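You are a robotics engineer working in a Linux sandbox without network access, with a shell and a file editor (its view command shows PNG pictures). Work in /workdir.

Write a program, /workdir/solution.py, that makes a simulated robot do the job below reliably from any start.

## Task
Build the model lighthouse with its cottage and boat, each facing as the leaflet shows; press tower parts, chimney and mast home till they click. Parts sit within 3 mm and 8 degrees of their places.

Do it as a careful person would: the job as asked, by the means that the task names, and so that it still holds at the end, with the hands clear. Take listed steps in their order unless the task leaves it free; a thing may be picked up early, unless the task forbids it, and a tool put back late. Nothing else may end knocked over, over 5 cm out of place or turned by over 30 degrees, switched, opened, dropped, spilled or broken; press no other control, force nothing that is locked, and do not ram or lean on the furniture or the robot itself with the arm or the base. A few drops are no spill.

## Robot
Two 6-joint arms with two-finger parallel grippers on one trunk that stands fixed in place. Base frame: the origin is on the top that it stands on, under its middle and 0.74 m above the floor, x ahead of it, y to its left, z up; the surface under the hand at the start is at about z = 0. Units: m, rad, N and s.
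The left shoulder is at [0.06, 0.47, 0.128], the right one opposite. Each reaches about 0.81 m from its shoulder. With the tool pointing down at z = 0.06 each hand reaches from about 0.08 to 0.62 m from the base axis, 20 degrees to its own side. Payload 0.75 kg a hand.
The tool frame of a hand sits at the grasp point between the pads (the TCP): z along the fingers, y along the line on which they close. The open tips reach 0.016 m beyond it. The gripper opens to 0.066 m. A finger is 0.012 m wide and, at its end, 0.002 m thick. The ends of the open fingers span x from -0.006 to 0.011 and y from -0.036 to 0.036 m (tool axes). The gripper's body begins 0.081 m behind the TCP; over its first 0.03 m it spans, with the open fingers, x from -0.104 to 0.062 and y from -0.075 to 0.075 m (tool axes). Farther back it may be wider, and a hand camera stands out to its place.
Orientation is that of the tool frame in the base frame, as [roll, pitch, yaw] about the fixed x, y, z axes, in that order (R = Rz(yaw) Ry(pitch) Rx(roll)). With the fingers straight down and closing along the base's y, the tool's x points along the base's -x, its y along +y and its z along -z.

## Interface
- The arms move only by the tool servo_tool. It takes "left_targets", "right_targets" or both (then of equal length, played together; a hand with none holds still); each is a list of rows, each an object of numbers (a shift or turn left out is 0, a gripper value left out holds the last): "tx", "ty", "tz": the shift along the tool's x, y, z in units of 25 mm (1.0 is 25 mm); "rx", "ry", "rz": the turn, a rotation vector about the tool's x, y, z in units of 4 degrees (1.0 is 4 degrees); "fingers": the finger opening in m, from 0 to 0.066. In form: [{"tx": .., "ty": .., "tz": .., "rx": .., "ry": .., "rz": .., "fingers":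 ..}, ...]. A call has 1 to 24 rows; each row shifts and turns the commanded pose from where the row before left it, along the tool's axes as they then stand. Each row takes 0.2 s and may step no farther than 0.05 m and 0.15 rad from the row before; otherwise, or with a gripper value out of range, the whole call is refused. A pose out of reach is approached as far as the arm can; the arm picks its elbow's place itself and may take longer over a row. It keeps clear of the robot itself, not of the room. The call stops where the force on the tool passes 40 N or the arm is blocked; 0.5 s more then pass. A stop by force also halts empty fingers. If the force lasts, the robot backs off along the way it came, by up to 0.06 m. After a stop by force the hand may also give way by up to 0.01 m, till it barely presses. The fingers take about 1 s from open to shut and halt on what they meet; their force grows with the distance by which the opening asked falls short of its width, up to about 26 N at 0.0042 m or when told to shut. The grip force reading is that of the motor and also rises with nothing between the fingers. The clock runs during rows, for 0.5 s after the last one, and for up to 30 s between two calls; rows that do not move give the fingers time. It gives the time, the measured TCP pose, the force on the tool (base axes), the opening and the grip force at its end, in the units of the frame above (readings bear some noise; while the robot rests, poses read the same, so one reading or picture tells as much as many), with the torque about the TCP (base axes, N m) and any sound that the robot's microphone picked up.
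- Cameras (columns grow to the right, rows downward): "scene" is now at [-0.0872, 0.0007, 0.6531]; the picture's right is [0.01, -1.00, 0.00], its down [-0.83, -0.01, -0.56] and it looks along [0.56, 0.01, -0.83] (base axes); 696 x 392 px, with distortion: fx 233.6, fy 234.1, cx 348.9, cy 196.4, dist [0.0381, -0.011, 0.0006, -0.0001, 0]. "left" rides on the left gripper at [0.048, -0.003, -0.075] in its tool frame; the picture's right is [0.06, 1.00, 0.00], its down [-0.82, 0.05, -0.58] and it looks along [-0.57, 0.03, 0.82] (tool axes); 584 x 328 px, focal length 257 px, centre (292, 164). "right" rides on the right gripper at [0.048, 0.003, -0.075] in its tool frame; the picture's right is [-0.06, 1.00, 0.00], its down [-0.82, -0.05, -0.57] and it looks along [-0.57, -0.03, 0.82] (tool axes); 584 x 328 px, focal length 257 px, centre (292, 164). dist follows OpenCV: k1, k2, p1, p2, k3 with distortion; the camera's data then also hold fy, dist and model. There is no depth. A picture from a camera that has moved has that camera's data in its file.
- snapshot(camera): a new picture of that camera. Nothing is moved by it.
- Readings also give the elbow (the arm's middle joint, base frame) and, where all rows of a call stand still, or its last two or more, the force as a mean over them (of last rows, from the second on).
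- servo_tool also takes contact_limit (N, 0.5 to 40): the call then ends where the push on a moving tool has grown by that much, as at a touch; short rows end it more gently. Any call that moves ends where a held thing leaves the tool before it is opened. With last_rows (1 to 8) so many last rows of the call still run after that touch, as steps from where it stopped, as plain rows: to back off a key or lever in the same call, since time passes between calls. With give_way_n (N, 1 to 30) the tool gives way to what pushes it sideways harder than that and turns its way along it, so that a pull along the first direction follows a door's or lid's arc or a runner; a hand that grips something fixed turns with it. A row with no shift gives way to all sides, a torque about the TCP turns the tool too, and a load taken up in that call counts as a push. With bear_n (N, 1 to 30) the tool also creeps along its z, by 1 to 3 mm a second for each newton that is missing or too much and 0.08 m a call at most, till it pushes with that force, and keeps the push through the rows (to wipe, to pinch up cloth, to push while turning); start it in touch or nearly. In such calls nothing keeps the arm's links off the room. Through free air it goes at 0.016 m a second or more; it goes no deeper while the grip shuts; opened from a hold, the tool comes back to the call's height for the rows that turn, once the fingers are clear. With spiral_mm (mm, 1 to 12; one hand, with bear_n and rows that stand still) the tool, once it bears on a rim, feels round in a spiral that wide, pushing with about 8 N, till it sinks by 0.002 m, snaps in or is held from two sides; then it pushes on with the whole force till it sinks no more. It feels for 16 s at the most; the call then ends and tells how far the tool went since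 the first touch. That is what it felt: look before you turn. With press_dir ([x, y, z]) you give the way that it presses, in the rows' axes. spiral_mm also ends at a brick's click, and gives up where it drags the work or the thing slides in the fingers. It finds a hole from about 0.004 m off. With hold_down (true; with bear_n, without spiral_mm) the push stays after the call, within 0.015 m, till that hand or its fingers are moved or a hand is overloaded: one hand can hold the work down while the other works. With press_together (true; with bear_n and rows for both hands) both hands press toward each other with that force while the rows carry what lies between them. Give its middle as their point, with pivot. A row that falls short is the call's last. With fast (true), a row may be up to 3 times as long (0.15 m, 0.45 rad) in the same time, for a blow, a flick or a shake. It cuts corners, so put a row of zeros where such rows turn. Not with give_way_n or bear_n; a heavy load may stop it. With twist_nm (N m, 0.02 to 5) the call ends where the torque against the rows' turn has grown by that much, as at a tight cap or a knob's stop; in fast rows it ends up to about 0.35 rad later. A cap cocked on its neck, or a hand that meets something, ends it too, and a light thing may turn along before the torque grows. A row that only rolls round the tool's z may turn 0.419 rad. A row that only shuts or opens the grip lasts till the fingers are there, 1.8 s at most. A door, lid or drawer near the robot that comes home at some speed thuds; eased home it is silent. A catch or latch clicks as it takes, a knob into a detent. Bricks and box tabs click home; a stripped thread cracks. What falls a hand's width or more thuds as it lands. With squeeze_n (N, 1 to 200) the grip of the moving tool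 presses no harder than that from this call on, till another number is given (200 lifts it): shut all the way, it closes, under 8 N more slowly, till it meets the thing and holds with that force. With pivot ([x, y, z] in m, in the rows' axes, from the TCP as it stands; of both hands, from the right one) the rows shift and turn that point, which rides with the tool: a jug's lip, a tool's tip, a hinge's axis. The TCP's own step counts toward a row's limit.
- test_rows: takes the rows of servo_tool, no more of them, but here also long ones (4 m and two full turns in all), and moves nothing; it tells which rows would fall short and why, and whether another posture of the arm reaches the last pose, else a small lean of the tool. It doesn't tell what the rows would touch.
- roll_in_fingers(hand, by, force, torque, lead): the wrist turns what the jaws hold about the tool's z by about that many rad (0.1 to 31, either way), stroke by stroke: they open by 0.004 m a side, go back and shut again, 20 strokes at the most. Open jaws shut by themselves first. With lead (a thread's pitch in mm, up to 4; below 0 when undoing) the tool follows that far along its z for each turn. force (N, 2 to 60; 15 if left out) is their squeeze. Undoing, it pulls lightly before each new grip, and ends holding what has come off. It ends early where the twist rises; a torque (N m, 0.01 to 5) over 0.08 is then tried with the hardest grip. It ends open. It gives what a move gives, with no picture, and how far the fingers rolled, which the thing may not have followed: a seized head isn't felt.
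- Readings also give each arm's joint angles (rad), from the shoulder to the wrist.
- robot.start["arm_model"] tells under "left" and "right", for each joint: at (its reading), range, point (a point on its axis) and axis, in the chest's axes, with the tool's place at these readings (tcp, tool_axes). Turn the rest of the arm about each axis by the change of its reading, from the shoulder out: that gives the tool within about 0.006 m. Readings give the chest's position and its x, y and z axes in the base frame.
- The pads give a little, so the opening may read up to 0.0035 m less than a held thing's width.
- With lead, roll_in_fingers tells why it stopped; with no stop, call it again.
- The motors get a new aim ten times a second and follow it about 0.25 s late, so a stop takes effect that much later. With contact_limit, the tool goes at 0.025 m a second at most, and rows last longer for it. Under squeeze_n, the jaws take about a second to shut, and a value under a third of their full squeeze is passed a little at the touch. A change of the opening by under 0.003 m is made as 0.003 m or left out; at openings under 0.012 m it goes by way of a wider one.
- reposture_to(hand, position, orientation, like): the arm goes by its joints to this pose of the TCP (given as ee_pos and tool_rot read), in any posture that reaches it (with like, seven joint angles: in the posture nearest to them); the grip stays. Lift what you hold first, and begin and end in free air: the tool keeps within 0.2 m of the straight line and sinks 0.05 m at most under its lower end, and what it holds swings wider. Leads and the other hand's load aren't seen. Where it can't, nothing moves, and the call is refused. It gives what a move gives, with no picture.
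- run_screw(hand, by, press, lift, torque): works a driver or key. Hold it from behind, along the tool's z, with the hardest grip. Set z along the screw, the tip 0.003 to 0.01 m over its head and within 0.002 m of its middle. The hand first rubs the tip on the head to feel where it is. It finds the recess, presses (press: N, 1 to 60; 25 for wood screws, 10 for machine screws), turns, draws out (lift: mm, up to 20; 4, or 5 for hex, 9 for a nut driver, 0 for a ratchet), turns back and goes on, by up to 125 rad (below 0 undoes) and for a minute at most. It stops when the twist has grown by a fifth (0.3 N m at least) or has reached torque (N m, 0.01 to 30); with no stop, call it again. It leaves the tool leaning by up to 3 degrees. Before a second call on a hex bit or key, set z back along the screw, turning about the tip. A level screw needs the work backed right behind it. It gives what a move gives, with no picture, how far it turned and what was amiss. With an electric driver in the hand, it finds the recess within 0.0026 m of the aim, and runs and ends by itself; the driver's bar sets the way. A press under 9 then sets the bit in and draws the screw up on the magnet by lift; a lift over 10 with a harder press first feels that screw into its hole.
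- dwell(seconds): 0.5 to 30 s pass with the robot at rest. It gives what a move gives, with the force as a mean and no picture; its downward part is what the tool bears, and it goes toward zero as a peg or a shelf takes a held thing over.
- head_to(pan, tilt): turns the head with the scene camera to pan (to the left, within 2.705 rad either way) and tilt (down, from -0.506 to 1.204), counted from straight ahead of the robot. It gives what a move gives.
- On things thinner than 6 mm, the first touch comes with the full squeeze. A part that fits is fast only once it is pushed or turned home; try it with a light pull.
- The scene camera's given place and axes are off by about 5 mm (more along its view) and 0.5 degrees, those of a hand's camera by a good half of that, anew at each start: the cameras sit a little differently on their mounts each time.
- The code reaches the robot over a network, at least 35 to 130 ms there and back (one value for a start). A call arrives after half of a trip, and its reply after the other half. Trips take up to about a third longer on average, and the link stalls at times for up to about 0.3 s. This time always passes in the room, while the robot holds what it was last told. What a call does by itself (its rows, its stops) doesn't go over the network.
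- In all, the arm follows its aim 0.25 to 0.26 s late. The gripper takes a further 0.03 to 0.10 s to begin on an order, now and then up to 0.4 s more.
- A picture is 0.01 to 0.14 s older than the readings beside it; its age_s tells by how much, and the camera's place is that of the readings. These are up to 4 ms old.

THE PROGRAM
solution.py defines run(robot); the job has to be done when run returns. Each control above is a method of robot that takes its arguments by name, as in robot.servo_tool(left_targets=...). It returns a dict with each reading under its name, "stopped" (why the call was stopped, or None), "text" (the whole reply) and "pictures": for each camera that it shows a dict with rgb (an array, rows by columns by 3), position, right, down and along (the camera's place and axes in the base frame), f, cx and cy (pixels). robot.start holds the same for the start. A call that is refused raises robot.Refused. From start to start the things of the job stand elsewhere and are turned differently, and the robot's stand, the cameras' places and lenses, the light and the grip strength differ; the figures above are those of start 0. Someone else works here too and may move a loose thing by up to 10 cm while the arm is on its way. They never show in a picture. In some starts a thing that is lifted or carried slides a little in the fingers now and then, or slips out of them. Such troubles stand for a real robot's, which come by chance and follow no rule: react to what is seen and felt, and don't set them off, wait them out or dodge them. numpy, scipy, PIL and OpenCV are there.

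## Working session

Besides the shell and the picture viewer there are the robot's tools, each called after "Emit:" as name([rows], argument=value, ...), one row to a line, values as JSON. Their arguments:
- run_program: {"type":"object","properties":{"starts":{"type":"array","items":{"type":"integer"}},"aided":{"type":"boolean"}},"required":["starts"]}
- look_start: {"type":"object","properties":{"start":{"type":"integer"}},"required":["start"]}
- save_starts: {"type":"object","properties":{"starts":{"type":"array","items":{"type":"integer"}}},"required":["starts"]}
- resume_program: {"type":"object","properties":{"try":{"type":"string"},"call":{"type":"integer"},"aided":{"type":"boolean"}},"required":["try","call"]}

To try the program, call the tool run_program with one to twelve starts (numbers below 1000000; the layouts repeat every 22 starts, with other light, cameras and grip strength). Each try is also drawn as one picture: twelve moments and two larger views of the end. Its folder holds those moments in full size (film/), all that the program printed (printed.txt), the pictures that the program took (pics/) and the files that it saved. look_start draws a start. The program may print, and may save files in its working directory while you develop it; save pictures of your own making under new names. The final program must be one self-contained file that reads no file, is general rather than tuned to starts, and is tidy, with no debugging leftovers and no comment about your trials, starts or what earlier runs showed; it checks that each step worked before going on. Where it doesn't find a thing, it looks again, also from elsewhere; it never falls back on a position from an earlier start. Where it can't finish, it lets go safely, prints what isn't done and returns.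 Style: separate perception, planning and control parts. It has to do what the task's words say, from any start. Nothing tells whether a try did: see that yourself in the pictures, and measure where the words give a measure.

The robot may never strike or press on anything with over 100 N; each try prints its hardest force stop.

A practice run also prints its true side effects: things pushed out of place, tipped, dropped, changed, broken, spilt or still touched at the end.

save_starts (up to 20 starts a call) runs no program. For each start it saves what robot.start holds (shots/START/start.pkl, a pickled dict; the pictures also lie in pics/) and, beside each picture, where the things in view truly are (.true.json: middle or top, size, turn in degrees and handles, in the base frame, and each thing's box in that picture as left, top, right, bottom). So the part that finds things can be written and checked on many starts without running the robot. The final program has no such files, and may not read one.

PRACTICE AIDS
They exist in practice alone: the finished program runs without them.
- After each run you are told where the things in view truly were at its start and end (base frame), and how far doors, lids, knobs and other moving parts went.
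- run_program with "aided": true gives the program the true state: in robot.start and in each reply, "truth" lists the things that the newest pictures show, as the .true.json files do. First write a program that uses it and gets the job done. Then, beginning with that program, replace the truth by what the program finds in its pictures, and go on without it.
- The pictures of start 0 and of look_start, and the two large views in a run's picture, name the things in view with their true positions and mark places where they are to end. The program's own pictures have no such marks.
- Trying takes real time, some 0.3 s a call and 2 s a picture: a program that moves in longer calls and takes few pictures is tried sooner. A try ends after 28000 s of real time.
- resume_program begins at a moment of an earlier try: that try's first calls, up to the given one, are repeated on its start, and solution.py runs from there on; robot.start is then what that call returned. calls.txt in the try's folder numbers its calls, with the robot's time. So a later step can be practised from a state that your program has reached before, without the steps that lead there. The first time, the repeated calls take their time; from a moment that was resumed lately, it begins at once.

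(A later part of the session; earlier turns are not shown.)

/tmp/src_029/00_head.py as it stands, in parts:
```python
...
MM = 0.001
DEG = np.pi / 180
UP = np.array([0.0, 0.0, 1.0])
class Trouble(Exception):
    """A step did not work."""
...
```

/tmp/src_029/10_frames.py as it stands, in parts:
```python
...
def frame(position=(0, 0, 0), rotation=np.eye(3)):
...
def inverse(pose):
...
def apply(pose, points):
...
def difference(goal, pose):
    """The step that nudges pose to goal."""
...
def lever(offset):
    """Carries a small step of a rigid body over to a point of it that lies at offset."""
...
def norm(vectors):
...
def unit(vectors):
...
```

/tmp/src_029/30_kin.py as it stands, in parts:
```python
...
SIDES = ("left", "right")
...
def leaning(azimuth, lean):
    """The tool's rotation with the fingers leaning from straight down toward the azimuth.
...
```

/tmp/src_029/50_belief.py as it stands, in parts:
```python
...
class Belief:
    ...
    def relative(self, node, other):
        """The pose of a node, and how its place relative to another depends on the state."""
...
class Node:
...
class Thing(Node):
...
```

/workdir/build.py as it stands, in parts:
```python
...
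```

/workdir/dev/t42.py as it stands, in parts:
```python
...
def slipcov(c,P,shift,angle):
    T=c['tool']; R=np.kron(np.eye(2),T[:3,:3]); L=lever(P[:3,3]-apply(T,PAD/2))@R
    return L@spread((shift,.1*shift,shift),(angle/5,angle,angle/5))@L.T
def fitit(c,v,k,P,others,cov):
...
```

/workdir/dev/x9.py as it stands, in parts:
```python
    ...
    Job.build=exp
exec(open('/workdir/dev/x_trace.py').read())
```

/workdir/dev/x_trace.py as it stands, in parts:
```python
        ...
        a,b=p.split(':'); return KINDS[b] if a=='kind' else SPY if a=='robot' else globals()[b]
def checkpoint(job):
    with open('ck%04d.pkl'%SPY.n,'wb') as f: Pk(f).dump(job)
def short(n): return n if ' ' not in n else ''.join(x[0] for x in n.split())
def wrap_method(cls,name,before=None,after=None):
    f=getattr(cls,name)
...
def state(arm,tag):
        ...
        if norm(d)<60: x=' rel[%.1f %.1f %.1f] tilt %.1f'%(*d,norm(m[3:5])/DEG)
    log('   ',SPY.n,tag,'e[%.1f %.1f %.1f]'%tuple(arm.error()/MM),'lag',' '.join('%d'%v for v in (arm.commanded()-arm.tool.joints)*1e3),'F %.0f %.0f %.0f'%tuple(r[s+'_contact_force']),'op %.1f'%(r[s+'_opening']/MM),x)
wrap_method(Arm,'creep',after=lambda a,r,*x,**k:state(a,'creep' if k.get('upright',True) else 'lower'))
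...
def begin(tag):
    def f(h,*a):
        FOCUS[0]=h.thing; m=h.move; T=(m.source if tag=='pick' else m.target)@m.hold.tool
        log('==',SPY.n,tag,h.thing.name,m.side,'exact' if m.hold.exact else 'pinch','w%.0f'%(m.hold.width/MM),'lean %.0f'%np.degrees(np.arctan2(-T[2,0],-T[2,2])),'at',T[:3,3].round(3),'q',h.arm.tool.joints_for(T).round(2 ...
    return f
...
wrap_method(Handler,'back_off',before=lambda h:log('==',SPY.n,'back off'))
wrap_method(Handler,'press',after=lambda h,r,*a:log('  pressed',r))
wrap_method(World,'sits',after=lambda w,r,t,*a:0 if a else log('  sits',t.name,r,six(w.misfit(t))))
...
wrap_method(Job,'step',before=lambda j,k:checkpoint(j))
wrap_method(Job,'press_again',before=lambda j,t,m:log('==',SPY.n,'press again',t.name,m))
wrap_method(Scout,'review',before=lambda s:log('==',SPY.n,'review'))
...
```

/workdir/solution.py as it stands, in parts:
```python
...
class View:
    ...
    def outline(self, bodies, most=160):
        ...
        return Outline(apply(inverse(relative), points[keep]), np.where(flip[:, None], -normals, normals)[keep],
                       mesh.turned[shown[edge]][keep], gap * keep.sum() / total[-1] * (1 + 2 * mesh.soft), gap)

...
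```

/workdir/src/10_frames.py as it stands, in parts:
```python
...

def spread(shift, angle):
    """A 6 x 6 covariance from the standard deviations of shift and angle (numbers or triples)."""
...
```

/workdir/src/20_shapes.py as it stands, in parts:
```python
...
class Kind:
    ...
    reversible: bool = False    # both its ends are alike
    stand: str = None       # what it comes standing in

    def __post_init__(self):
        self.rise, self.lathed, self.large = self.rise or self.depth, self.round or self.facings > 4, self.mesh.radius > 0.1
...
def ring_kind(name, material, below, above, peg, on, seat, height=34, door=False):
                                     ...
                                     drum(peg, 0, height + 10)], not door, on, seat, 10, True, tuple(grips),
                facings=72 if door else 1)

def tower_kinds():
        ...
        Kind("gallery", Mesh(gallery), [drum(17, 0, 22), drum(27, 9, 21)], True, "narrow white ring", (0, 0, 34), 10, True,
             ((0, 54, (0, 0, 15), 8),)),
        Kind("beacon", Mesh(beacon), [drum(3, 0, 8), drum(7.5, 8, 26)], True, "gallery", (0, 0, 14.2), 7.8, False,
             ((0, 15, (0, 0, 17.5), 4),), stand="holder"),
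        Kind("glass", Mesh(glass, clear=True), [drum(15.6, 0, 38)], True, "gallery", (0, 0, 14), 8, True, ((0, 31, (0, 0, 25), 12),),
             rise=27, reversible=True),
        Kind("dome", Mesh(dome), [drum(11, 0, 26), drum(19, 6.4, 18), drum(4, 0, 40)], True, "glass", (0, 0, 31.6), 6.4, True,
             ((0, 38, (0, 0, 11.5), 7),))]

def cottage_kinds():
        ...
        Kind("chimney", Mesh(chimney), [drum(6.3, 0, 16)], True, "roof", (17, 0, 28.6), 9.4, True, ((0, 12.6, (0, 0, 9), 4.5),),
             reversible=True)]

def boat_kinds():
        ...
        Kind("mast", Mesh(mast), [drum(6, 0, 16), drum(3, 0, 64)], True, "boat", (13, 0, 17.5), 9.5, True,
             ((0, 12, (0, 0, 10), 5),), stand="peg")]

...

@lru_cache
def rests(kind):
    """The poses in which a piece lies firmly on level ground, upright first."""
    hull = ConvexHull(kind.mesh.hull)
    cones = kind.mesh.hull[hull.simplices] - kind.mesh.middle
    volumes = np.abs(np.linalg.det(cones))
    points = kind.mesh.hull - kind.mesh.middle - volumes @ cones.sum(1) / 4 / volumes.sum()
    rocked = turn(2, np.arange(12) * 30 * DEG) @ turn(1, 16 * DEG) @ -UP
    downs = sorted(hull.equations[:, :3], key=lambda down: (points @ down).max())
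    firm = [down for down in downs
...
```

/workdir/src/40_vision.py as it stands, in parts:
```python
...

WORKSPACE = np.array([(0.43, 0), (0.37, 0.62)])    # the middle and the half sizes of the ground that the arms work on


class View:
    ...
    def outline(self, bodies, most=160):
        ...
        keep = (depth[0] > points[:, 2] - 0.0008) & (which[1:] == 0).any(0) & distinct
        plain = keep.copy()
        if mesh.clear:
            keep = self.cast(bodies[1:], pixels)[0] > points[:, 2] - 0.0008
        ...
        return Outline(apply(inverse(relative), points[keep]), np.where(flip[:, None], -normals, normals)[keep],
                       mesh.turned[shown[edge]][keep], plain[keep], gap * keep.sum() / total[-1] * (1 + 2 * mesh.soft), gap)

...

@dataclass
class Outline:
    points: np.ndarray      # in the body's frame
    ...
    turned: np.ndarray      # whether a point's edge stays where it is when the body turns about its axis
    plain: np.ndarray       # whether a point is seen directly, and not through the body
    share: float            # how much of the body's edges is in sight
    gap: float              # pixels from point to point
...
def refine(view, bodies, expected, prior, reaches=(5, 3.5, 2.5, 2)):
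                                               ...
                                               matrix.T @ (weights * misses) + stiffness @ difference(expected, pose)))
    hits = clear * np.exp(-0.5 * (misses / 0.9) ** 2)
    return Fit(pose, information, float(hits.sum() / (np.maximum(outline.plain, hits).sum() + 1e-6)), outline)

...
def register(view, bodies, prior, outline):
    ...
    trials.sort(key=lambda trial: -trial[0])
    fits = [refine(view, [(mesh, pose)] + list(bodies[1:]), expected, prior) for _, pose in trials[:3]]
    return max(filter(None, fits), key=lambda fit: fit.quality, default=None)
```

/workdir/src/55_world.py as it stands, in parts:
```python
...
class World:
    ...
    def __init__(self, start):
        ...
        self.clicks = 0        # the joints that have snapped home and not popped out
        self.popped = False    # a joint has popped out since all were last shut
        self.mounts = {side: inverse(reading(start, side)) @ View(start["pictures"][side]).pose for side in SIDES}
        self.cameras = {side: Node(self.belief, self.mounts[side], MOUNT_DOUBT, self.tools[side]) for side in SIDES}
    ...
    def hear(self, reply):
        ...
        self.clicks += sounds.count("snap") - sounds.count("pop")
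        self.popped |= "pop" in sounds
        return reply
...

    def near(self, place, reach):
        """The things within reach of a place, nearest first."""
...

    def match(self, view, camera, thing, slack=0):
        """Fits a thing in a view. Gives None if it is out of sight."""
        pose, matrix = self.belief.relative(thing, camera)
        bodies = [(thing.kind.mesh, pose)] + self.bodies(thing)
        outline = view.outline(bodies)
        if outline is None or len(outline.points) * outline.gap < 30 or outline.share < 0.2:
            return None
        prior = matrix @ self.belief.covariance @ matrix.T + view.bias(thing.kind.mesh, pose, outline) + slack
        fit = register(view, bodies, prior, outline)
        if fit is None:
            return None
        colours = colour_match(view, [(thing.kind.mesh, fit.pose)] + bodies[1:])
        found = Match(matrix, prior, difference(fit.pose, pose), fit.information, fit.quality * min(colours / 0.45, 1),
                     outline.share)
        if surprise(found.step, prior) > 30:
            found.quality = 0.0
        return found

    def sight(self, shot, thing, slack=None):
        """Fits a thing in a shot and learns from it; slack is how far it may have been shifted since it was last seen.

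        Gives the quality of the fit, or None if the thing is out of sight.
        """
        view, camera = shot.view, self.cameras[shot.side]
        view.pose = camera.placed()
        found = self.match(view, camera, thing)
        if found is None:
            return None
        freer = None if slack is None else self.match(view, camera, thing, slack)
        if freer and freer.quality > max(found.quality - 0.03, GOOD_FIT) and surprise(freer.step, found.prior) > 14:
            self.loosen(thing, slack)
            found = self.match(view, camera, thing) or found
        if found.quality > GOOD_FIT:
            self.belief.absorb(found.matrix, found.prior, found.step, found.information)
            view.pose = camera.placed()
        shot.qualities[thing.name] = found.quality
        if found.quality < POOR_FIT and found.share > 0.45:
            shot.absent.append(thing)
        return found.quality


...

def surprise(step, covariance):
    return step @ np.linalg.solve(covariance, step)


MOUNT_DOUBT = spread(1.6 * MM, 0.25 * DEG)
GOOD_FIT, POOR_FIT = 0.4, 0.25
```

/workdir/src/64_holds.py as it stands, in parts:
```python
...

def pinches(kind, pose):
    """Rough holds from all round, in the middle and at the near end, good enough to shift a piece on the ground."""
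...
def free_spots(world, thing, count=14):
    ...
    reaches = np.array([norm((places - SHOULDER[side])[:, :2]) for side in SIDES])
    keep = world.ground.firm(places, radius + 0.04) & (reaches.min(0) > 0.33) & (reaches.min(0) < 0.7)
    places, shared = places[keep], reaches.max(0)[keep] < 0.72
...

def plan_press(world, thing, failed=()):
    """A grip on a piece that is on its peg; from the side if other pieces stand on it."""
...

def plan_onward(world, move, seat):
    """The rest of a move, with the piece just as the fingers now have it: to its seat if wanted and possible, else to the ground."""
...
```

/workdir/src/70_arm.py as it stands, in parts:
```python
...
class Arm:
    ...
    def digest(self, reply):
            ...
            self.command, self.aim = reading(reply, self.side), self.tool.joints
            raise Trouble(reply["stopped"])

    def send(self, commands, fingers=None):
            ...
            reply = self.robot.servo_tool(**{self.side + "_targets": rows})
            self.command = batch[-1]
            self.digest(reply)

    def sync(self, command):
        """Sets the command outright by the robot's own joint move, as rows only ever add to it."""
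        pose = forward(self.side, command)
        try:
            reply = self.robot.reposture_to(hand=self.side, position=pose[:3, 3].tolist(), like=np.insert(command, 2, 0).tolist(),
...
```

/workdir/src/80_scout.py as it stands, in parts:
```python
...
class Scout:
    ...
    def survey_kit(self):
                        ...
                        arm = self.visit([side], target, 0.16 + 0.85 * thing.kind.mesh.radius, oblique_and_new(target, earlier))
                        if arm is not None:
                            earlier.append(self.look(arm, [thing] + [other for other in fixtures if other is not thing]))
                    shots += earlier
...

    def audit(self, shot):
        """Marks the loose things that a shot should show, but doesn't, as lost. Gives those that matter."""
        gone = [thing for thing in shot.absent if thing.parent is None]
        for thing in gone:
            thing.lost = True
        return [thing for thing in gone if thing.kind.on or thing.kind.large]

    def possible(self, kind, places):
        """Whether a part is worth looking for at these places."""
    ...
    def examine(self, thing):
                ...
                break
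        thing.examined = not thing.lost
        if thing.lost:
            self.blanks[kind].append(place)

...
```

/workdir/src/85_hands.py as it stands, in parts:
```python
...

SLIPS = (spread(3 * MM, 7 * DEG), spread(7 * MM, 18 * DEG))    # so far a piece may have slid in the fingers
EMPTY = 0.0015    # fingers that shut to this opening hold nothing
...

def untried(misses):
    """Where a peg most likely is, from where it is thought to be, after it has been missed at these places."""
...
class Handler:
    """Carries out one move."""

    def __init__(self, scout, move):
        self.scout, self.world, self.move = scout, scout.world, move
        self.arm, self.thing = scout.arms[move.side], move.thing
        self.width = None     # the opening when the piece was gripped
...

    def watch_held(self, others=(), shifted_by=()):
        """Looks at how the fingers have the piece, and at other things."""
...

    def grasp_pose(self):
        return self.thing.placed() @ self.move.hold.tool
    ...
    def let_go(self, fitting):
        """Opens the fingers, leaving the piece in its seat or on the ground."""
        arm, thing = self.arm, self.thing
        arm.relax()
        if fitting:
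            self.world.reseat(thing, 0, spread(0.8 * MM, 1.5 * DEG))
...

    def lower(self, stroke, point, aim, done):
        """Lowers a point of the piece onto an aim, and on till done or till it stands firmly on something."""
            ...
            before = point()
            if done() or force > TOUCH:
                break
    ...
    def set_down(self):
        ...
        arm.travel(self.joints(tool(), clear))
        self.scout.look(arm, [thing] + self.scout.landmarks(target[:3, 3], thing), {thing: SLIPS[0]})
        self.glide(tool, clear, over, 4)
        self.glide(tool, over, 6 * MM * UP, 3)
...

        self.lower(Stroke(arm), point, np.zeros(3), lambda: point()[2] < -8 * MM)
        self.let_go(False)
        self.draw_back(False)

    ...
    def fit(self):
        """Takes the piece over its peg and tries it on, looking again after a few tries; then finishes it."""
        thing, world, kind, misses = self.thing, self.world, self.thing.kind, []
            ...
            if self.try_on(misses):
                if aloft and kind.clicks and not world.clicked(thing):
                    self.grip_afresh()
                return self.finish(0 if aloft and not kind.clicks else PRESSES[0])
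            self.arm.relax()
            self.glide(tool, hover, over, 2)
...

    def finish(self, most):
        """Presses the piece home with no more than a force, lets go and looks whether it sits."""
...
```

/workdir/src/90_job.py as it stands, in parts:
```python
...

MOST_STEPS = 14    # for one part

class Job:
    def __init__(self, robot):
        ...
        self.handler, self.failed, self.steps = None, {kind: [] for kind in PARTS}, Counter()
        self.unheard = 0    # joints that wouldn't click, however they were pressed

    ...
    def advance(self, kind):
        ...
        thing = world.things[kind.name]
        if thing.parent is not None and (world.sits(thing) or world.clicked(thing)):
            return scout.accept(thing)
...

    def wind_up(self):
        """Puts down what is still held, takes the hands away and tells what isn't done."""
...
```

```bash
cd /workdir && PYTHONPATH=dev python3 - <<'E'
from ed import *
# --- vision: quality of a clear body, tie-break by the prior
sub('40',"""        plain = keep.copy()
""","")
sub('40',"mesh.turned[shown[edge]][keep], plain[keep], gap *","mesh.turned[shown[edge]][keep], gap *")
sub('40',"""    plain: np.ndarray       # whether a point is seen directly, and not through the body
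""","")
sub('40',"""    hits = clear * np.exp(-0.5 * (misses / 0.9) ** 2)
    return Fit(pose, information, float(hits.sum() / (np.maximum(outline.plain, hits).sum() + 1e-6)), outline)""",
"""    quality = np.mean(clear * np.exp(-0.5 * (misses / 0.9) ** 2)) / (SHOWING_THROUGH if mesh.clear else 1)
    return Fit(pose, information, float(quality), outline)""")
sub('40',"""the half sizes of the ground that the arms work on
""","""the half sizes of the ground that the arms work on
SHOWING_THROUGH = 0.6    # so much of the edges of a clear body is plain to see
""")
sub('40',"""    fits = [refine(view, [(mesh, pose)] + list(bodies[1:]), expected, prior) for _, pose in trials[:3]]
    return max(filter(None, fits), key=lambda fit: fit.quality, default=None)""",
"""    fits = [refine(view, [(mesh, pose)] + list(bodies[1:]), expected, prior) for _, pose in trials[:3] + [(0, expected)]]
    return max(filter(None, fits), key=lambda fit: fit.quality - 0.01 * surprise(difference(fit.pose, expected), prior), default=None)""")
sub('55',"""def surprise(step, covariance):
    return step @ np.linalg.solve(covariance, step)


""","")
sub('10',"""def spread(shift""","""def surprise(step, covariance):
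    return step @ np.linalg.solve(covariance, step)


def spread(shift""")
E
sed -i 's/angle\/5,angle,angle\/5/angle\/4,angle,angle\/4/' dev/t42.py; python3 dev/t42.py glass | cut -c1-170
```

```text
1 497 0 true  1 grasp  1 0.60 [ 0.4 -0.0 -0.9 |  -0   0   0] t 1 0.60 [ 0.4 -0.0 -0.9 |  -0   0   0] t 1 0.60 [ 0.4 -0.0 -0.9 |  -0   0   0] t 1
1 500 1 true  0 grasp  0 0.51 [ 0.4  0.0 -1.0 |  -0  -0   0] t 1 0.51 [ 0.5 -0.0 -1.0 |  -0  -0   0] t 1 0.51 [ 0.5 -0.0 -1.0 |  -0  -0   0] t 1
1 505 2 true  8 grasp  8 0.83 [ 0.3  0.1 -0.8 |  -0  -0   0] t 8 0.83 [ 0.4  0.1 -0.8 |  -0  -0   0] t 8 0.83 [ 0.4  0.1 -0.9 |  -0  -0   0] t 8
1 513 3 true  8 grasp  9 0.94 [ 0.5 -0.0 -1.1 |  -0  -0   0] t 9 0.94 [ 0.5 -0.0 -1.1 |  -0  -0   0] t 9 0.94 [ 0.5 -0.0 -1.1 |  -0  -0   0] t 9
1 530 4 true  7 grasp  9 0.85 [ 0.2  0.1 -0.6 |  -0   1   0] t 8 0.85 [ 0.3  0.1 -0.7 |  -0   1   0] t 8 0.84 [ 0.3  0.1 -0.7 |  -0   1   0] t 8
1 538 5 true 15 grasp 16 0.93 [ 0.4 -0.0 -0.9 |  -0   1   0] t15 0.93 [ 0.5 -0.0 -0.9 |  -0   1   0] t15 0.93 [ 0.5 -0.0 -0.9 |  -0   1   0] t15
1 555 6 true  6 grasp  9 0.75 [ 0.2  0.1 -0.9 |  -0   3   0] t 6 0.75 [ 0.3  0.1 -1.0 |  -0   3   0] t 6 0.75 [ 0.3  0.1 -1.0 |  -0   3   0] t 6
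1 563 7 true  6 grasp  9 0.89 [ 0.5  0.0 -1.0 |  -0   3   0] t 6 0.89 [ 0.5  0.0 -1.0 |  -0   3   0] t 6 0.89 [ 0.5  0.0 -1.0 |  -0   3   0] t 6
1 583 8 true  3 grasp  9 0.64 [-0.2  0.1 -0.8 |  -0   6   0] t 3 0.67 [-0.5  0.1 -1.0 |  -0   8   0] t 2 0.67 [-0.1  0.1 -1.1 |  -0   7   0] t 2
1 591 9 true  3 grasp  9 0.75 [-0.0  0.1 -1.1 |  -0   6   0] t 3 0.79 [ 0.2  0.0 -2.0 |  -0   8   0] t 2 0.81 [ 0.2  0.1 -1.6 |  -0   7   0] t 2
1 619 10 true  2 grasp  9 0.61 [-0.1 -0.0 -1.1 |  -0   6   0] t 3 0.65 [ 0.0 -0.0 -1.3 |  -1   7   1] t 2 0.65 [ 0.0 -0.0 -1.3 |  -1   7   1] t 2
1 670 0 true  0 grasp  0 0.66 [ 0.7 -0.1  0.2 |  -0  -0   0] t 0 0.76 [ 0.6 -0.1  0.3 |  -0  -0   0] t 0 0.66 [ 0.7 -0.1  0.2 |  -0  -0   0] t 0
1 673 1 true  0 grasp  0 0.72 [ 0.6  0.0  0.2 |  -0  -0   0] t 0 0.72 [ 0.6  0.0  0.2 |  -0  -0   0] t 0 0.72 [ 0.6  0.0  0.2 |  -0  -0   0] t 0
1 678 2 true  0 grasp  0 0.70 [ 0.6  0.0  0.1 |  -0  -0   0] t 0 0.70 [ 0.6  0.0  0.0 |  -0  -0   0] t 0 0.70 [ 0.6  0.0  0.0 |  -0  -0   0] t 0
1 686 3 true  0 grasp  0 0.79 [ 0.8 -0.0 -0.2 |  -0  -0   0] t 0 0.80 [ 0.8 -0.0 -0.2 |  -0  -0   0] t 0 0.80 [ 0.8 -0.0 -0.2 |  -0  -0   0] t 0
2 479 0 true  0 grasp  0 0.67 [ 0.3 -0.2 -0.8 |  -0  -0   0] t 0 0.67 [ 0.3 -0.2 -0.8 |  -0  -0   0] t 0 0.67 [ 0.4 -0.2 -0.8 |  -0  -0   0] t 0
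2 482 1 true  1 grasp  1 0.60 [ 0.6  0.1 -1.2 |   0  -0  -0] t 1 0.60 [ 0.6  0.1 -1.2 |   0  -0  -0] t 1 0.61 [ 0.6  0.1 -1.2 |   0  -0  -0] t 1
2 487 2 true  0 grasp  0 0.64 [ 0.6  0.0 -1.2 |   0  -0  -0] t 1 0.64 [ 0.7  0.0 -1.3 |   0  -0  -0] t 0 0.64 [ 0.7  0.0 -1.3 |   0  -0  -0] t 1
2 495 3 true  1 grasp  0 0.77 [ 0.8 -0.0 -1.4 |   0  -0  -0] t 0 0.77 [ 0.8  0.0 -1.4 |   0  -0  -0] t 0 0.78 [ 0.8  0.0 -1.4 |   0  -0  -0] t 0
3 726 0 true  0 grasp  1 0.42 [ 0.2  0.0 -0.3 |  -0  -0   0] t 0 0.42 [ 0.2 -0.0 -0.3 |  -0  -0   0] t 0 0.42 [ 0.2 -0.0 -0.3 |  -0  -0   0] t 0
3 729 1 true 12 grasp 13 0.44 [ 0.4  0.3 -0.9 |   0  -1  -0] t14 0.44 [ 0.4  0.3 -0.9 |   0  -1  -0] t14 0.44 [ 0.4  0.3 -0.9 |   0  -1  -0] t14
3 734 2 true 14 grasp 14 0.48 [ 0.5  0.3 -1.2 |   0  -1  -0] t15 0.48 [ 0.5  0.3 -1.3 |   0  -1  -0] t15 0.48 [ 0.5  0.3 -1.3 |   0  -1  -0] t15
3 742 3 true 15 grasp 15 0.55 [ 0.6  0.2 -1.1 |   0  -0  -0] t16 0.55 [ 0.7  0.2 -1.2 |   0  -1  -0] t16 0.55 [ 0.7  0.2 -1.2 |   0  -1  -0] t16
3 760 4 true 26 grasp 15 0.39 [-0.2  0.2 -1.1 |   0  -3  -0] t17 0.50 [ 0.1  0.1 -0.7 |  -1  -8   1] t23 0.43 [ 0.2  0.1 -1.1 |  -1  -7   0] t21
3 768 5 true 26 grasp 15 0.40 [-0.4  0.1 -1.1 |   0  -2  -0] t16 0.49 [ 0.2  0.1 -0.9 |  -1  -8   0] t23 0.44 [-0.2  0.1 -0.7 |  -1  -6   0] t21
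3 786 6 true 20 grasp 14 0.44 [-0.2 -0.0 -1.8 |  -0  -3   0] t17 0.49 [-0.0  0.1 -1.4 |  -1  -7   0] t21 0.44 [-0.2 -0.1 -1.8 |  -1  -4   0] t18
3 794 7 true 21 grasp 15 0.58 [-0.4  0.1 -1.4 |  -0  -3   0] t18 0.59 [-0.4  0.1 -1.4 |  -1  -3   0] t19 0.58 [-0.4  0.1 -1.4 |  -1  -3   0] t19
3 810 8 true 20 grasp 14 0.43 [-0.4  0.0 -1.7 |  -0  -3   0] t17 0.48 [-0.2  0.3 -1.3 |   0  -7  -0] t20 0.42 [-0.4 -0.2 -1.7 |  -1  -4   1] t17
3 818 9 true 21 grasp 15 0.49 [-0.5  0.1 -1.4 |  -0  -3   0] t18 0.50 [-0.5  0.1 -1.4 |  -1  -3   0] t18 0.50 [-0.5  0.0 -1.4 |  -1  -3   0] t18
3 844 10 true 20 grasp 14 0.35 [-0.8  0.3 -1.1 |   0  -3  -0] t17 0.41 [-0.5  0.1 -1.1 |  -0  -6   0] t20 0.38 [ 0.0  0.5 -1.1 |   1 -10  -1] t24
3 895 0 true  1 grasp  1 0.51 [-0.5  0.0 -0.2 |   0  -1  -0] t 1 0.51 [-0.5  0.1 -0.2 |   0  -1  -0] t 1 0.51 [-0.5  0.1 -0.2 |   0  -1  -0] t 1
3 898 1 true  1 grasp  1 0.48 [-0.4 -0.0 -0.3 |   0  -1  -0] t 0 0.48 [-0.5 -0.0 -0.3 |   0  -1  -0] t 0 0.48 [-0.4 -0.0 -0.3 |   0  -1  -0] t 0
3 903 2 true  1 grasp  1 0.50 [-0.2 -0.1 -0.5 |   0  -1  -0] t 0 0.50 [-0.1 -0.0 -0.6 |   1  -1  -0] t 0 0.50 [-0.1 -0.1 -0.6 |   1  -1  -0] t 0
3 911 3 true  1 grasp  1 0.56 [-0.1 -0.1 -0.6 |   0  -1  -0] t 1 0.56 [-0.1 -0.1 -0.7 |   0  -1  -0] t 2 0.56 [-0.1 -0.1 -0.7 |   0  -1  -0] t 2
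3 937 4 true 25 grasp  1 0.23 [ 0.1  0.0 -0.4 |  -0  -0   0] t 1 0.27 [-1.9 -0.4 -0.1 |  -1 -12   1] t11 0.45 [-12.4  1.0 -9.7 |   7   8  -5] t12
3 945 5 true 41 grasp 15 0.32 [ 0.1 -1.0 -0.6 |  -1   0   1] t14 0.46 [-2.0 -0.2 -4.2 |   3  10  -2] t 6 0.38 [ 0.3 -0.8 -2.1 |  -3   6   2] t 9
3 961 6 true 40 grasp 14 0.27 [-0.2 -0.1  0.0 |  -0   0   0] t13 0.41 [-1.6  0.1 -2.3 |   0 -11  -0] t25 0.40 [-1.8  0.4 -2.0 |   1 -10  -0] t24
3 969 7 true 41 grasp 14 0.32 [-0.1  0.1 -0.2 |   0   1  -0] t14 0.44 [-2.4  0.1 -1.3 |  -0 -11   0] t26 0.44 [-3.9  0.0 -3.8 |   3  14  -2] t 3
3 985 8 true 40 grasp 15 0.26 [ 0.1 -0.3 -0.4 |  -1  -0   1] t15 0.43 [-1.5 -0.4 -2.3 |  -1 -12   1] t27 0.43 [-1.4 -0.4 -2.5 |  -1 -13   1] t27
3 993 9 true 47 grasp 21 0.41 [-0.1  0.4 -0.6 |   0   1  -0] t21 0.50 [-5.0  0.3 -6.2 |  -0  12   0] t11 0.49 [-5.9  0.9 -5.6 |   1  12  -1] t10
3 1018 10 true 38 grasp 56 0.18 [-0.2  0.2 -0.4 |  -0   0   0] t56 0.38 [-1.2 -0.0  0.7 |  -0 -20   0] t42 0.19 [ 1.5  0.7 -2.5 |   0 -11   0] t48
```

```bash
cd /workdir && PYTHONPATH=dev python3 - <<'E'
from ed import *
# --- shapes: where the fingertips press
sub('20',"""    stand: str = None       # what it comes standing in
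""","""    stand: str = None       # what it comes standing in
    top: tuple = None       # the opening and the height at which the fingertips press it home
""")
sub('20',"facings=72 if door else 1)","facings=72 if door else 1, top=(0, height + 10))")
sub('20',"""             ((0, 54, (0, 0, 15), 8),)),""","""             ((0, 54, (0, 0, 15), 8),), top=(13, 22)),""")
sub('20',"""(0, 0, 14.2), 7.8, False,
             ((0, 15, (0, 0, 17.5), 4),), stand="holder"),""","""(0, 0, 14.2), 6.2, False,
             ((0, 15, (0, 0, 17.5), 4),), rise=7.8, stand="holder"),""")
sub('20',"rise=27, reversible=True),","rise=27, reversible=True, top=(25.5, 38)),")
sub('20',"((0, 38, (0, 0, 11.5), 7),))]","((0, 38, (0, 0, 11.5), 7),), top=(14, 27.5))]")
sub('20',"""             reversible=True)]""","""             reversible=True, top=(0, 16))]""")
sub('20',"""stand="peg")]""","""stand="peg", top=(6, 16))]""")
# --- holds
sub('64',"""def pinches(kind, pose):""",'''@lru_cache
def top_holds(kind):
    """Ways to press a piece with the lower corners of the fingertips on its top, in line with its axis."""
    width, contact = kind.top[0] * MM, UP * kind.top[1] * MM
    return [Hold(frame(contact - rotation @ TIP_CORNERS[int(lean > 0)], rotation), contact, width, True, 0)
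            for azimuth, *_ in kind.grips for lean in np.r_[-60:-9:5, 10:61:5] for rotation in [leaning(azimuth * DEG, lean * DEG)]]


def pinches(kind, pose):''')
between('64',"def plan_press(","def plan_onward(",'''def plan_press(world, thing, holds, failed=()):
    """The best of these holds on a piece that is on its peg, or None."""
    station = Station(world, thing, holds, thing.placed(), pressing=True)
    station.check()
    costs = station.table() + shunned(holds, failed)
    if np.isinf(costs.min()):
        return None
    side, hold = divmod(costs.argmin(), len(holds))
    pose = station.pose_for(SIDES[side], hold)
    return Move(thing, SIDES[side], holds[hold], pose, pose, True)


''')
sub('64',"(reaches.min(0) > 0.33) & (reaches.min(0) < 0.7)","(reaches.min(0) > 0.33) & (reaches.min(0) < 0.7) & (places[:, 0] > 0.22)")
sub('60',"""        if arm is not None:
            self.add(arm_solids""","""        self.add([block(400, 500, 0, 900, (-180, 0))])
        if arm is not None:
            self.add(arm_solids""")
# --- world
between('55',"    def match(self","@dataclass\nclass Match",'''    def match(self, view, camera, thing, slack=0):
        """Fits a thing in a view. Gives None if it is out of sight."""
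        pose, matrix = self.belief.relative(thing, camera)
        bodies = [(thing.kind.mesh, pose)] + self.bodies(thing)
        outline = view.outline(bodies)
        if outline is None or len(outline.points) * outline.gap < 30 or outline.share < 0.2:
            return None
        alike = 3 if thing.parent is camera.parent else 1    # the looks at a held piece share their errors
        prior = matrix @ self.belief.covariance @ matrix.T + alike * view.bias(thing.kind.mesh, pose, outline) + slack
        fit = register(view, bodies, prior, outline)
        if fit is None:
            return None
        colours = colour_match(view, [(thing.kind.mesh, fit.pose)] + bodies[1:])
        found = Match(matrix, prior, difference(fit.pose, pose), fit.information, fit.quality * min(colours / 0.45, 1),
                     outline.share)
        if surprise(found.step, prior) > 30:
            found.quality = 0.0
        return found

    def sight(self, shot, thing, slack=None):
        """Fits a thing in a shot and learns from it; slack is how far it may have been shifted since it was last seen.

        Gives the quality of the fit, or None if the thing is out of sight.
        """
        view, camera = shot.view, self.cameras[shot.side]
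        view.pose = camera.placed()
        found = self.match(view, camera, thing)
        if found is None:
            return None
        freer = None if slack is None else self.match(view, camera, thing, slack)
        if freer and freer.quality > max(found.quality - 0.03, GOOD_FIT) and surprise(freer.step, found.prior) > 14:
            self.loosen(thing, slack)
            found = self.match(view, camera, thing) or found
        if found.quality > GOOD_FIT:
            self.belief.absorb(found.matrix, found.prior, found.step, found.information)
            view.pose = camera.placed()
        shot.qualities[thing.name] = found.quality
        if found.quality < POOR_FIT and found.share > 0.45:
            shot.absent.append(thing)
        return found.quality


''')
sub('55',"""        self.popped = False    # a joint has popped out since all were last shut
""","""        self.pops = 0          # the joints that have popped out since all were last shut
""")
sub('55',"""        self.popped |= "pop" in sounds""","""        self.pops += sounds.count("pop")""")
E
python3 dev/t42.py beacon | cut -c1-170 | head -70
```

```text
1 431 0 true  0 grasp  0 0.85 [-1.1 -0.1  1.9 |   0   0  -0] t 1 0.88 [-1.4 -0.2  2.5 |   0   1  -0] t 1 0.88 [-1.6 -0.2  2.7 |   0   1  -0] t 1
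1 434 1 true  2 grasp  2 0.90 [-0.9 -0.2  1.5 |   0   0  -0] t 2 0.93 [-1.2 -0.2  1.9 |   0   1  -0] t 3 0.93 [-1.4 -0.2  2.2 |   0   1  -0] t 3
1 439 2 true  2 grasp  2 0.88 [-0.5 -0.0  0.7 |   0   1  -0] t 3 0.88 [-0.7 -0.0  1.1 |  -0   1   0] t 3 0.90 [-0.8 -0.1  1.3 |  -0   1   0] t 3
1 443 3 true  1 grasp  1 0.87 [-0.5 -0.1  0.7 |   0   0  -0] t 2 0.87 [-0.7 -0.1  1.0 |   0   0  -0] t 2 0.87 [-0.8 -0.2  1.1 |   0   0  -0] t 2
2 431 0 true  1 grasp  0 0.78 [ 0.0  0.1  1.3 |  -0  -1   0] t 1 0.79 [-0.0  0.1  1.4 |  -0  -1   0] t 1 0.79 [-0.1  0.1  1.5 |  -0  -1   0] t 1
2 434 1 true  2 grasp  2 0.79 [-0.2  0.0  1.5 |  -0   0   0] t 2 0.81 [-0.6 -0.0  2.4 |  -0   1   0] t 3 0.80 [-0.7 -0.0  2.7 |  -0   1   0] t 3
2 439 2 true  2 grasp  2 0.74 [ 0.4  0.0  0.5 |  -0  -0   0] t 2 0.74 [ 0.4  0.1  0.8 |  -1   1   0] t 3 0.74 [ 0.3  0.2  0.8 |  -1   1   0] t 3
2 443 3 true  2 grasp  3 0.75 [ 0.1  0.1  1.0 |  -0   0   0] t 3 0.77 [-0.2  0.1  1.8 |  -0   2   0] t 4 0.75 [-0.2  0.1  1.8 |  -0   2   0] t 4
3 605 0 true  1 grasp  1 0.82 [-1.3  0.0  3.1 |   0  -0  -0] t 1 0.87 [-2.0 -0.0  4.5 |  -0   0   0] t 1 0.88 [-2.2 -0.0  5.1 |  -0   1   0] t 2
3 608 1 true  3 grasp  3 0.81 [-0.7  0.2  0.9 |   0  -1  -0] t 2 0.83 [-0.5  0.1  0.6 |   0  -3  -0] t 1 0.82 [-0.6  0.1  0.6 |   0  -3  -0] t 1
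3 613 2 true  2 grasp  2 0.65 [ 0.7  0.3 -0.8 |   0  -0  -0] t 2 0.74 [-0.1  0.1  2.0 |  -0   3   0] t 5 0.70 [ 0.4  0.1 -1.4 |  -1  12   1] t15
3 617 3 true  9 grasp 10 0.72 [ 0.1  0.4 -0.4 |   0  -2  -0] t11 0.83 [ 0.8  0.4 -1.9 |  -0  -5   0] t14 0.84 [ 0.9  0.4 -2.4 |  -0  -5   0] t15
3 653 4 true  1 grasp  1 0.72 [ 0.1  0.2  0.3 |   0   0  -0] t 1 0.79 [-0.5  0.2  2.2 |  -0   3   0] t 3 0.73 [ 0.5  0.1 -0.8 |   0  -1  -0] t 1
3 657 5 true  8 grasp  8 0.70 [-0.4  0.4  1.1 |   0  -0  -0] t 9 0.75 [ 0.4  0.3 -1.6 |  -0  -4   0] t13 0.77 [ 0.8  0.3 -2.5 |  -1  -5   0] t14
3 689 6 true  7 grasp  6 0.74 [ 0.2  0.2  0.5 |  -0   1   0] t 7 0.77 [ 0.1  0.2  1.0 |  -1   3   0] t 9 0.76 [ 0.0  0.2  1.2 |  -1   3   0] t10
3 693 7 true  1 grasp  1 0.72 [ 0.5  0.2 -1.1 |   0  -1  -0] t 2 0.79 [ 0.7  0.2 -2.0 |  -0  -4   0] t 4 0.81 [ 0.9  0.2 -2.3 |  -0  -4   0] t 4
5 557 0 true  1 grasp  1 0.83 [-0.2 -0.1  0.6 |  -1  -1   0] t 1 0.86 [-0.2 -0.0  0.4 |  -1  -2   0] t 2 0.85 [-0.2 -0.1  0.4 |  -1  -2   1] t 2
5 560 1 true  3 grasp  3 0.47 [ 1.0  0.2 -0.4 |   0   0  -0] t 3 0.82 [-0.7  0.1  5.4 |  -0   1   0] t 4 0.82 [-0.9  0.1  6.0 |   0   2  -0] t 4
5 565 2 true  3 grasp  3 0.28 [ 0.9 -0.0 -0.5 |  -0   0   0] t 3 0.72 [ 1.2  0.2  2.7 |  -1   4   0] t 7 0.74 [ 1.1  0.2  2.9 |  -1   4   1] t 7
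5 569 3 true  3 grasp  3 0.60 [ 1.2  0.0  0.7 |  -0  -2   0] t 1 0.70 [ 1.5  0.1  2.2 |   0   4  -0] t 7 0.71 [ 1.3  0.1  2.6 |  -0   4   0] t 7
```

```bash
cd /workdir && PYTHONPATH=dev python3 - <<'E'
from ed import *
between('85',"SLIPS = (","def untried(",'''SLIPS = ((3 * MM, 7 * DEG), (7 * MM, 18 * DEG))    # so far a piece may have slid and turned in the fingers
EMPTY = 0.0015    # fingers that shut to this opening hold nothing
TOUCH = 9         # the greatest force for trying a piece on its peg
ALOFT = 0.12      # from this height on, a small push from the side undoes the joints of the tower


''')
sub('85','''    """Carries out one move."""

''','''    """Carries out one move."""

    HARDEST = 30    # under more force the pads slide

''')
between('85',"    def watch_held(self","    def grasp_pose(",'''    def slip_doubt(self, shift, angle):
        """The covariance of the piece if it has slid, mostly up or down, and turned about the line between the pads."""
        across = self.arm.tool.placed()[:3, 1]
        ahead = unit(np.cross(across, UP))
        carry = lever(-self.thing.placed()[:3, :3] @ self.move.hold.contact) @ np.kron(np.eye(2), np.c_[ahead, across, np.cross(ahead, across)])
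        return carry @ spread(shift * np.array([0.45, 0.1, 1]), angle * np.array([0.25, 1, 0.25])) @ carry.T

    def watch_held(self, others=(), shifted_by=()):
        """Looks at how the fingers have the piece, and at other things."""
        thing = self.thing
        if abs(self.opening() - self.width) > 2.5 * MM:
            raise Trouble(f"the fingers no longer hold the {thing.name} properly")
        self.world.loosen(thing, spread(0.15 * MM, 0.25 * DEG))
        shot = self.watch([thing, *others], {thing: self.slip_doubt(*SLIPS[0]), **dict(shifted_by)})
        if shot.qualities.get(thing.name, 1) < GOOD_FIT and (self.world.sight(shot, thing, self.slip_doubt(*SLIPS[1])) or 0) < POOR_FIT:
            raise Trouble(f"the {thing.name} doesn't show where the fingers should have it")

''')
sub('85',"""        arm, thing = self.arm, self.thing
        arm.relax()
        if fitting:""","""        arm, thing = self.arm, self.thing
        if fitting:""")
sub('85',"{thing: SLIPS[0]})\n        self.glide(tool, clear","{thing: self.slip_doubt(*SLIPS[0])})\n        self.glide(tool, clear")
sub('85',"""< -8 * MM)
        self.let_go(False)""","""< -8 * MM)
        arm.relax()
        self.let_go(False)""")
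sub('85','looking again after a few tries; then finishes it."""','looking again after a few tries. A low piece is pressed in the same grip."""')
sub('85',"""                if aloft and kind.clicks and not world.clicked(thing):
                    self.grip_afresh()
                return self.finish(0 if aloft and not kind.clicks else PRESSES[0])
""","""                return self.leave() if aloft else self.push_home()
""")
between('85',"    def finish(self, most):",None,'''    def leave(self):
        self.let_go(True)
        self.draw_back(True)

    def push_home(self):
        self.press()
        self.arm.relax()
        self.leave()

    def press(self):
        """Pushes straight down, harder step by step till something clicks or slides. Gives the stroke."""
        world, stroke, start, clicks = self.world, Stroke(self.arm), self.miss(), self.world.clicks
        stroke.stay, last = self.arm.tool.joints + LAG_RESTING, start
        with suppress(Trouble):
            for force in range(3, (self.HARDEST if self.thing.kind.clicks else TOUCH) + 1, 3):
                for _ in range(4):
                    if world.clicked(self.thing) or world.clicks > clicks or self.arm.force() > 37:
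                        return stroke
                    stroke.push(force, force + 1)
                    now = self.miss()
                    sunk, aside, last = last[2] - now[2], (now - start) * (1, 1, 0), now
                    if now[2] < -4.5 * MM or (force > 15 and now[2] < -1.5 * MM and sunk > 1.2 * MM):
                        return stroke
                    stroke.steer(-sunk * UP - 0.7 * unit(aside) * max(norm(aside) - 0.3 * MM, 0))
                    if norm(aside) < 1.2 * MM and sunk < 1.5 * MM:
                        break
        return stroke


class Presser(Handler):
    """Presses a piece that is on its peg home with the fingertips, which leave it free to find its way."""

    HARDEST = 42

    def close_in(self):
        self.arm.grip(self.move.hold.width)

    def miss(self):
        """How far the fingertips are beside the top of the piece, and how far over the height that it has when it is home."""
        contact = self.move.hold.contact
        top = np.r_[apply(self.thing.placed(), contact)[:2], apply(self.world.own_seat(self.thing), contact)[2]]
        return apply(self.arm.tool.placed() @ inverse(self.move.hold.tool), contact) - top

    def push_home(self):
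        self.lower(Stroke(self.arm), self.miss, self.world.misfit(self.thing)[2] * UP,
                   lambda: self.world.clicked(self.thing) or self.miss()[2] < -4.5 * MM, 3)
        self.press().lift(2)
        self.leave()
''')
sub('85',"def lower(self, stroke, point, aim, done):","def lower(self, stroke, point, aim, done, most=TOUCH):")
sub('85',"if done() or force > TOUCH:","if done() or force > most:")
# --- arm
sub('70',"""            raise Trouble(reply["stopped"])
""","""            raise Trouble(reply["stopped"])
""")
sub('70',"""            self.command = batch[-1]
            self.digest(reply)
""","""            self.command = batch[-1]
            self.digest(reply)
            if norm(difference(self.command, reading(reply, self.side)) / np.repeat([0.06, 0.4], 3)) > 1:
                self.command, self.aim = reading(reply, self.side), self.tool.joints
                self.sync(self.aim + LAG_RESTING)
                raise Trouble(f"the {self.side} arm is held back")
""")
# --- scout
between('80',"    def audit(self","    def possible(",'''    def audit(self, shot):
        """Gives the things that matter which a shot should show, but doesn't. Loose ones are lost, fitted ones suspect."""
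        gone = [thing for thing in shot.absent if thing.parent is None or (thing.home and not thing.kind.clicks)]
        for thing in gone:
            thing.lost, thing.suspect, thing.home = not thing.home, thing.home, False
        return [thing for thing in gone if thing.kind.on or thing.kind.large]

''')
sub('80',"""        thing.examined = not thing.lost
        if thing.lost:
            self.blanks""","""        thing.lost |= not shots
        thing.examined = not thing.lost
        if thing.lost:
            self.blanks""")
# --- job
sub('90',"""        self.unheard = 0 ""","""        self.pressed = set()    # the things that have been pressed again since they were put on
        self.unheard = 0     """)
between('90',"        if thing.parent is not None and (world.sits","    def wind_up(",'''        settled = thing in self.pressed or not kind.clicks
        if thing.parent is not None and (world.clicked(thing) or (settled and world.sits(thing))):
            return scout.accept(thing)
        if world.covered(thing) or (world.on_peg(thing) and thing not in self.pressed):
            return self.press_again(thing)
        if thing.parent is None and not thing.examined and (kind.facings > 1 or not thing.upright() or self.steps[kind] > 1):
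            scout.examine(thing)
            scout.find_missing()
        self.carry(thing)

    def carry(self, thing):
        self.world.clicks += min(self.world.undone(), 0)
        self.pressed.discard(thing)
        thing.examined, thing.suspect = False, thing.parent is not None
        handler = self.handler = Handler(self.scout, plan_move(self.world, thing, self.failed[thing.kind]))
        handler.grasp()
        handler.lift()
        if handler.move.final:
            handler.move = plan_onward(self.world, handler.move, True)
        handler.fit() if handler.move.final else handler.set_down()

    def press_again(self, thing):
        """Presses a piece that is on its peg: on its top if it can be, else in a grip."""
        self.handler, kind = None, thing.kind
        self.scout.find_fixtures()
        ways = [(Presser, top_holds)] if kind.top and not self.world.covered(thing) else []
        for handler, holds in ways + [(Handler, exact_holds)]:
            move = plan_press(self.world, thing, holds(kind), self.failed[kind])
            if move is not None:
                self.handler = handler(self.scout, move)
                self.handler.grasp()
                self.pressed.add(thing)
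                return self.handler.push_home()
        self.pressed.add(thing)
        raise Trouble(f"no arm can get at the {thing.name} to press it")

    def secure(self, latest):
        """Presses fitted pieces again as long as a joint is undone. A piece clicks only when it is pressed itself."""
        world, presses, pops = self.world, Counter(), self.world.pops
        fitted = sorted((thing for thing in world.fitted() if thing.kind.clicks),
                        key=lambda thing: (stack(thing.kind)[0] is not stack(latest.kind)[0], thing.kind is PARTS[0]))
        for _ in range(MOST_PRESSES):
            if world.pops > pops:
                presses, pops = Counter(), world.pops
            doubtful = [thing for thing in fitted if (thing is latest or pops) and presses[thing] < 2]
            if world.undone() <= 0 or not doubtful:
                break
            thing = min(doubtful, key=presses.get)
            presses[thing] += 1
            self.attempt(self.press_again, thing)
            self.scout.accept(thing)
        self.unheard += max(world.undone(), 0)
        world.clicks, world.pops = world.clicks + max(world.undone(), 0), 0

''')
sub('90',"min(doubtful, key=presses.get)","min(doubtful, key=lambda thing: presses[thing])")
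sub('90',"MOST_STEPS = 14    # for one part","MOST_STEPS, MOST_PRESSES = 20, 20    # for one part")
sub('55',"""    def near(self, place""","""    def covered(self, thing):
        return any(other.parent is thing for other in self.present())

    def near(self, place""")
# tracer
sub('dev/x_trace.py',"wrap_method(Handler,'press',after=lambda h,r,*a:log('  pressed',r))","wrap_method(Handler,'press',after=lambda h,r,*a:log('  pressed',h.miss()/MM))")
sub('dev/x_trace.py',"lambda j,t,m:log('==',SPY.n,'press again',t.name,m)","lambda j,t:log('==',SPY.n,'press again',t.name)")
sub('dev/x_trace.py',"'exact' if m.hold.exact else 'pinch'","'top' if isinstance(h,Presser) else 'exact' if m.hold.exact else 'pinch'")
sub('dev/x_trace.py',"""    log('   ',SPY.n,tag,""","""    h=JOB[0].handler if JOB else None
    if isinstance(h,Presser) and norm(h.miss())<.03: x=' rel[%.1f %.1f %.1f]'%tuple(h.miss()/MM)
    log('   ',SPY.n,tag,""")
sub('dev/x_trace.py',"def checkpoint(job):\n","JOB=[]\ndef checkpoint(job):\n    JOB[:]=[job]\n")
E
cat dev/lint.py | head -40; cat dev/t37.py; python3 build.py && python3 dev/lint.py
```

```text
"""undefined global names and unused top-level names in solution.py"""
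import ast,builtins,symtable,re,sys
src=''.join(open(f).read() for f in sorted(__import__('glob').glob('/workdir/src/*.py'))); top=symtable.symtable(src,'s','exec'); G={s.get_name() for s in top.get_symbols() if s.is_assigned() or s.is_imported() or s.is_namespace()}
def walk(t):
    for s in t.get_symbols():
        if s.is_global() and s.is_referenced() and s.get_name() not in G and not hasattr(builtins,s.get_name()): print('undefined',s.get_name(),'in',t.get_name())
    for c in t.get_children(): walk(c)
walk(top)
names=G|set(re.findall(r'def (\w+)',src))
for n in names:
    if len(re.findall(r'\b%s\b'%n,src))<2 and n!='run' and n[:2]!='__': print('unused',n)
for m in set(re.findall(r'(?:self|arm|world|scout|handler|stroke)\.(\w+)\(',src)):
    if not re.search(r'def %s\('%m,src): print('no method',m)
print('lines',src.count('\n'),'longest',max(map(len,src.split('\n'))))
from t17 import *
for n in map(int,sys.argv[1:]):
    w,T=setup(n); out=[]
    for top in (5,8):
        for k in PARTS[:top+1]:
            seat=seat_of(w,k); w.belief.attach(w.put(k.name,k,seat,spread(MM,DEG)),w.things[k.on],spread(0,0))
        for k in PARTS[:top+1]:
            if k.clicks:
                try:
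                    m=plan_press(w,w.things[k.name]); P=m.target@m.hold.tool; q=w.tools[m.side].joints_for(P)
                    out.append('%s%d/%.0f'%(m.side[0],round(lean_of(P)),norm(yielding(m.side,q,-20*UP))*1e3))
                except Trouble: out.append('FAIL')
        out.append('|')
    print(n,' '.join(out),flush=True)
unused wrap
unused heading
lines 2735 longest 146
```

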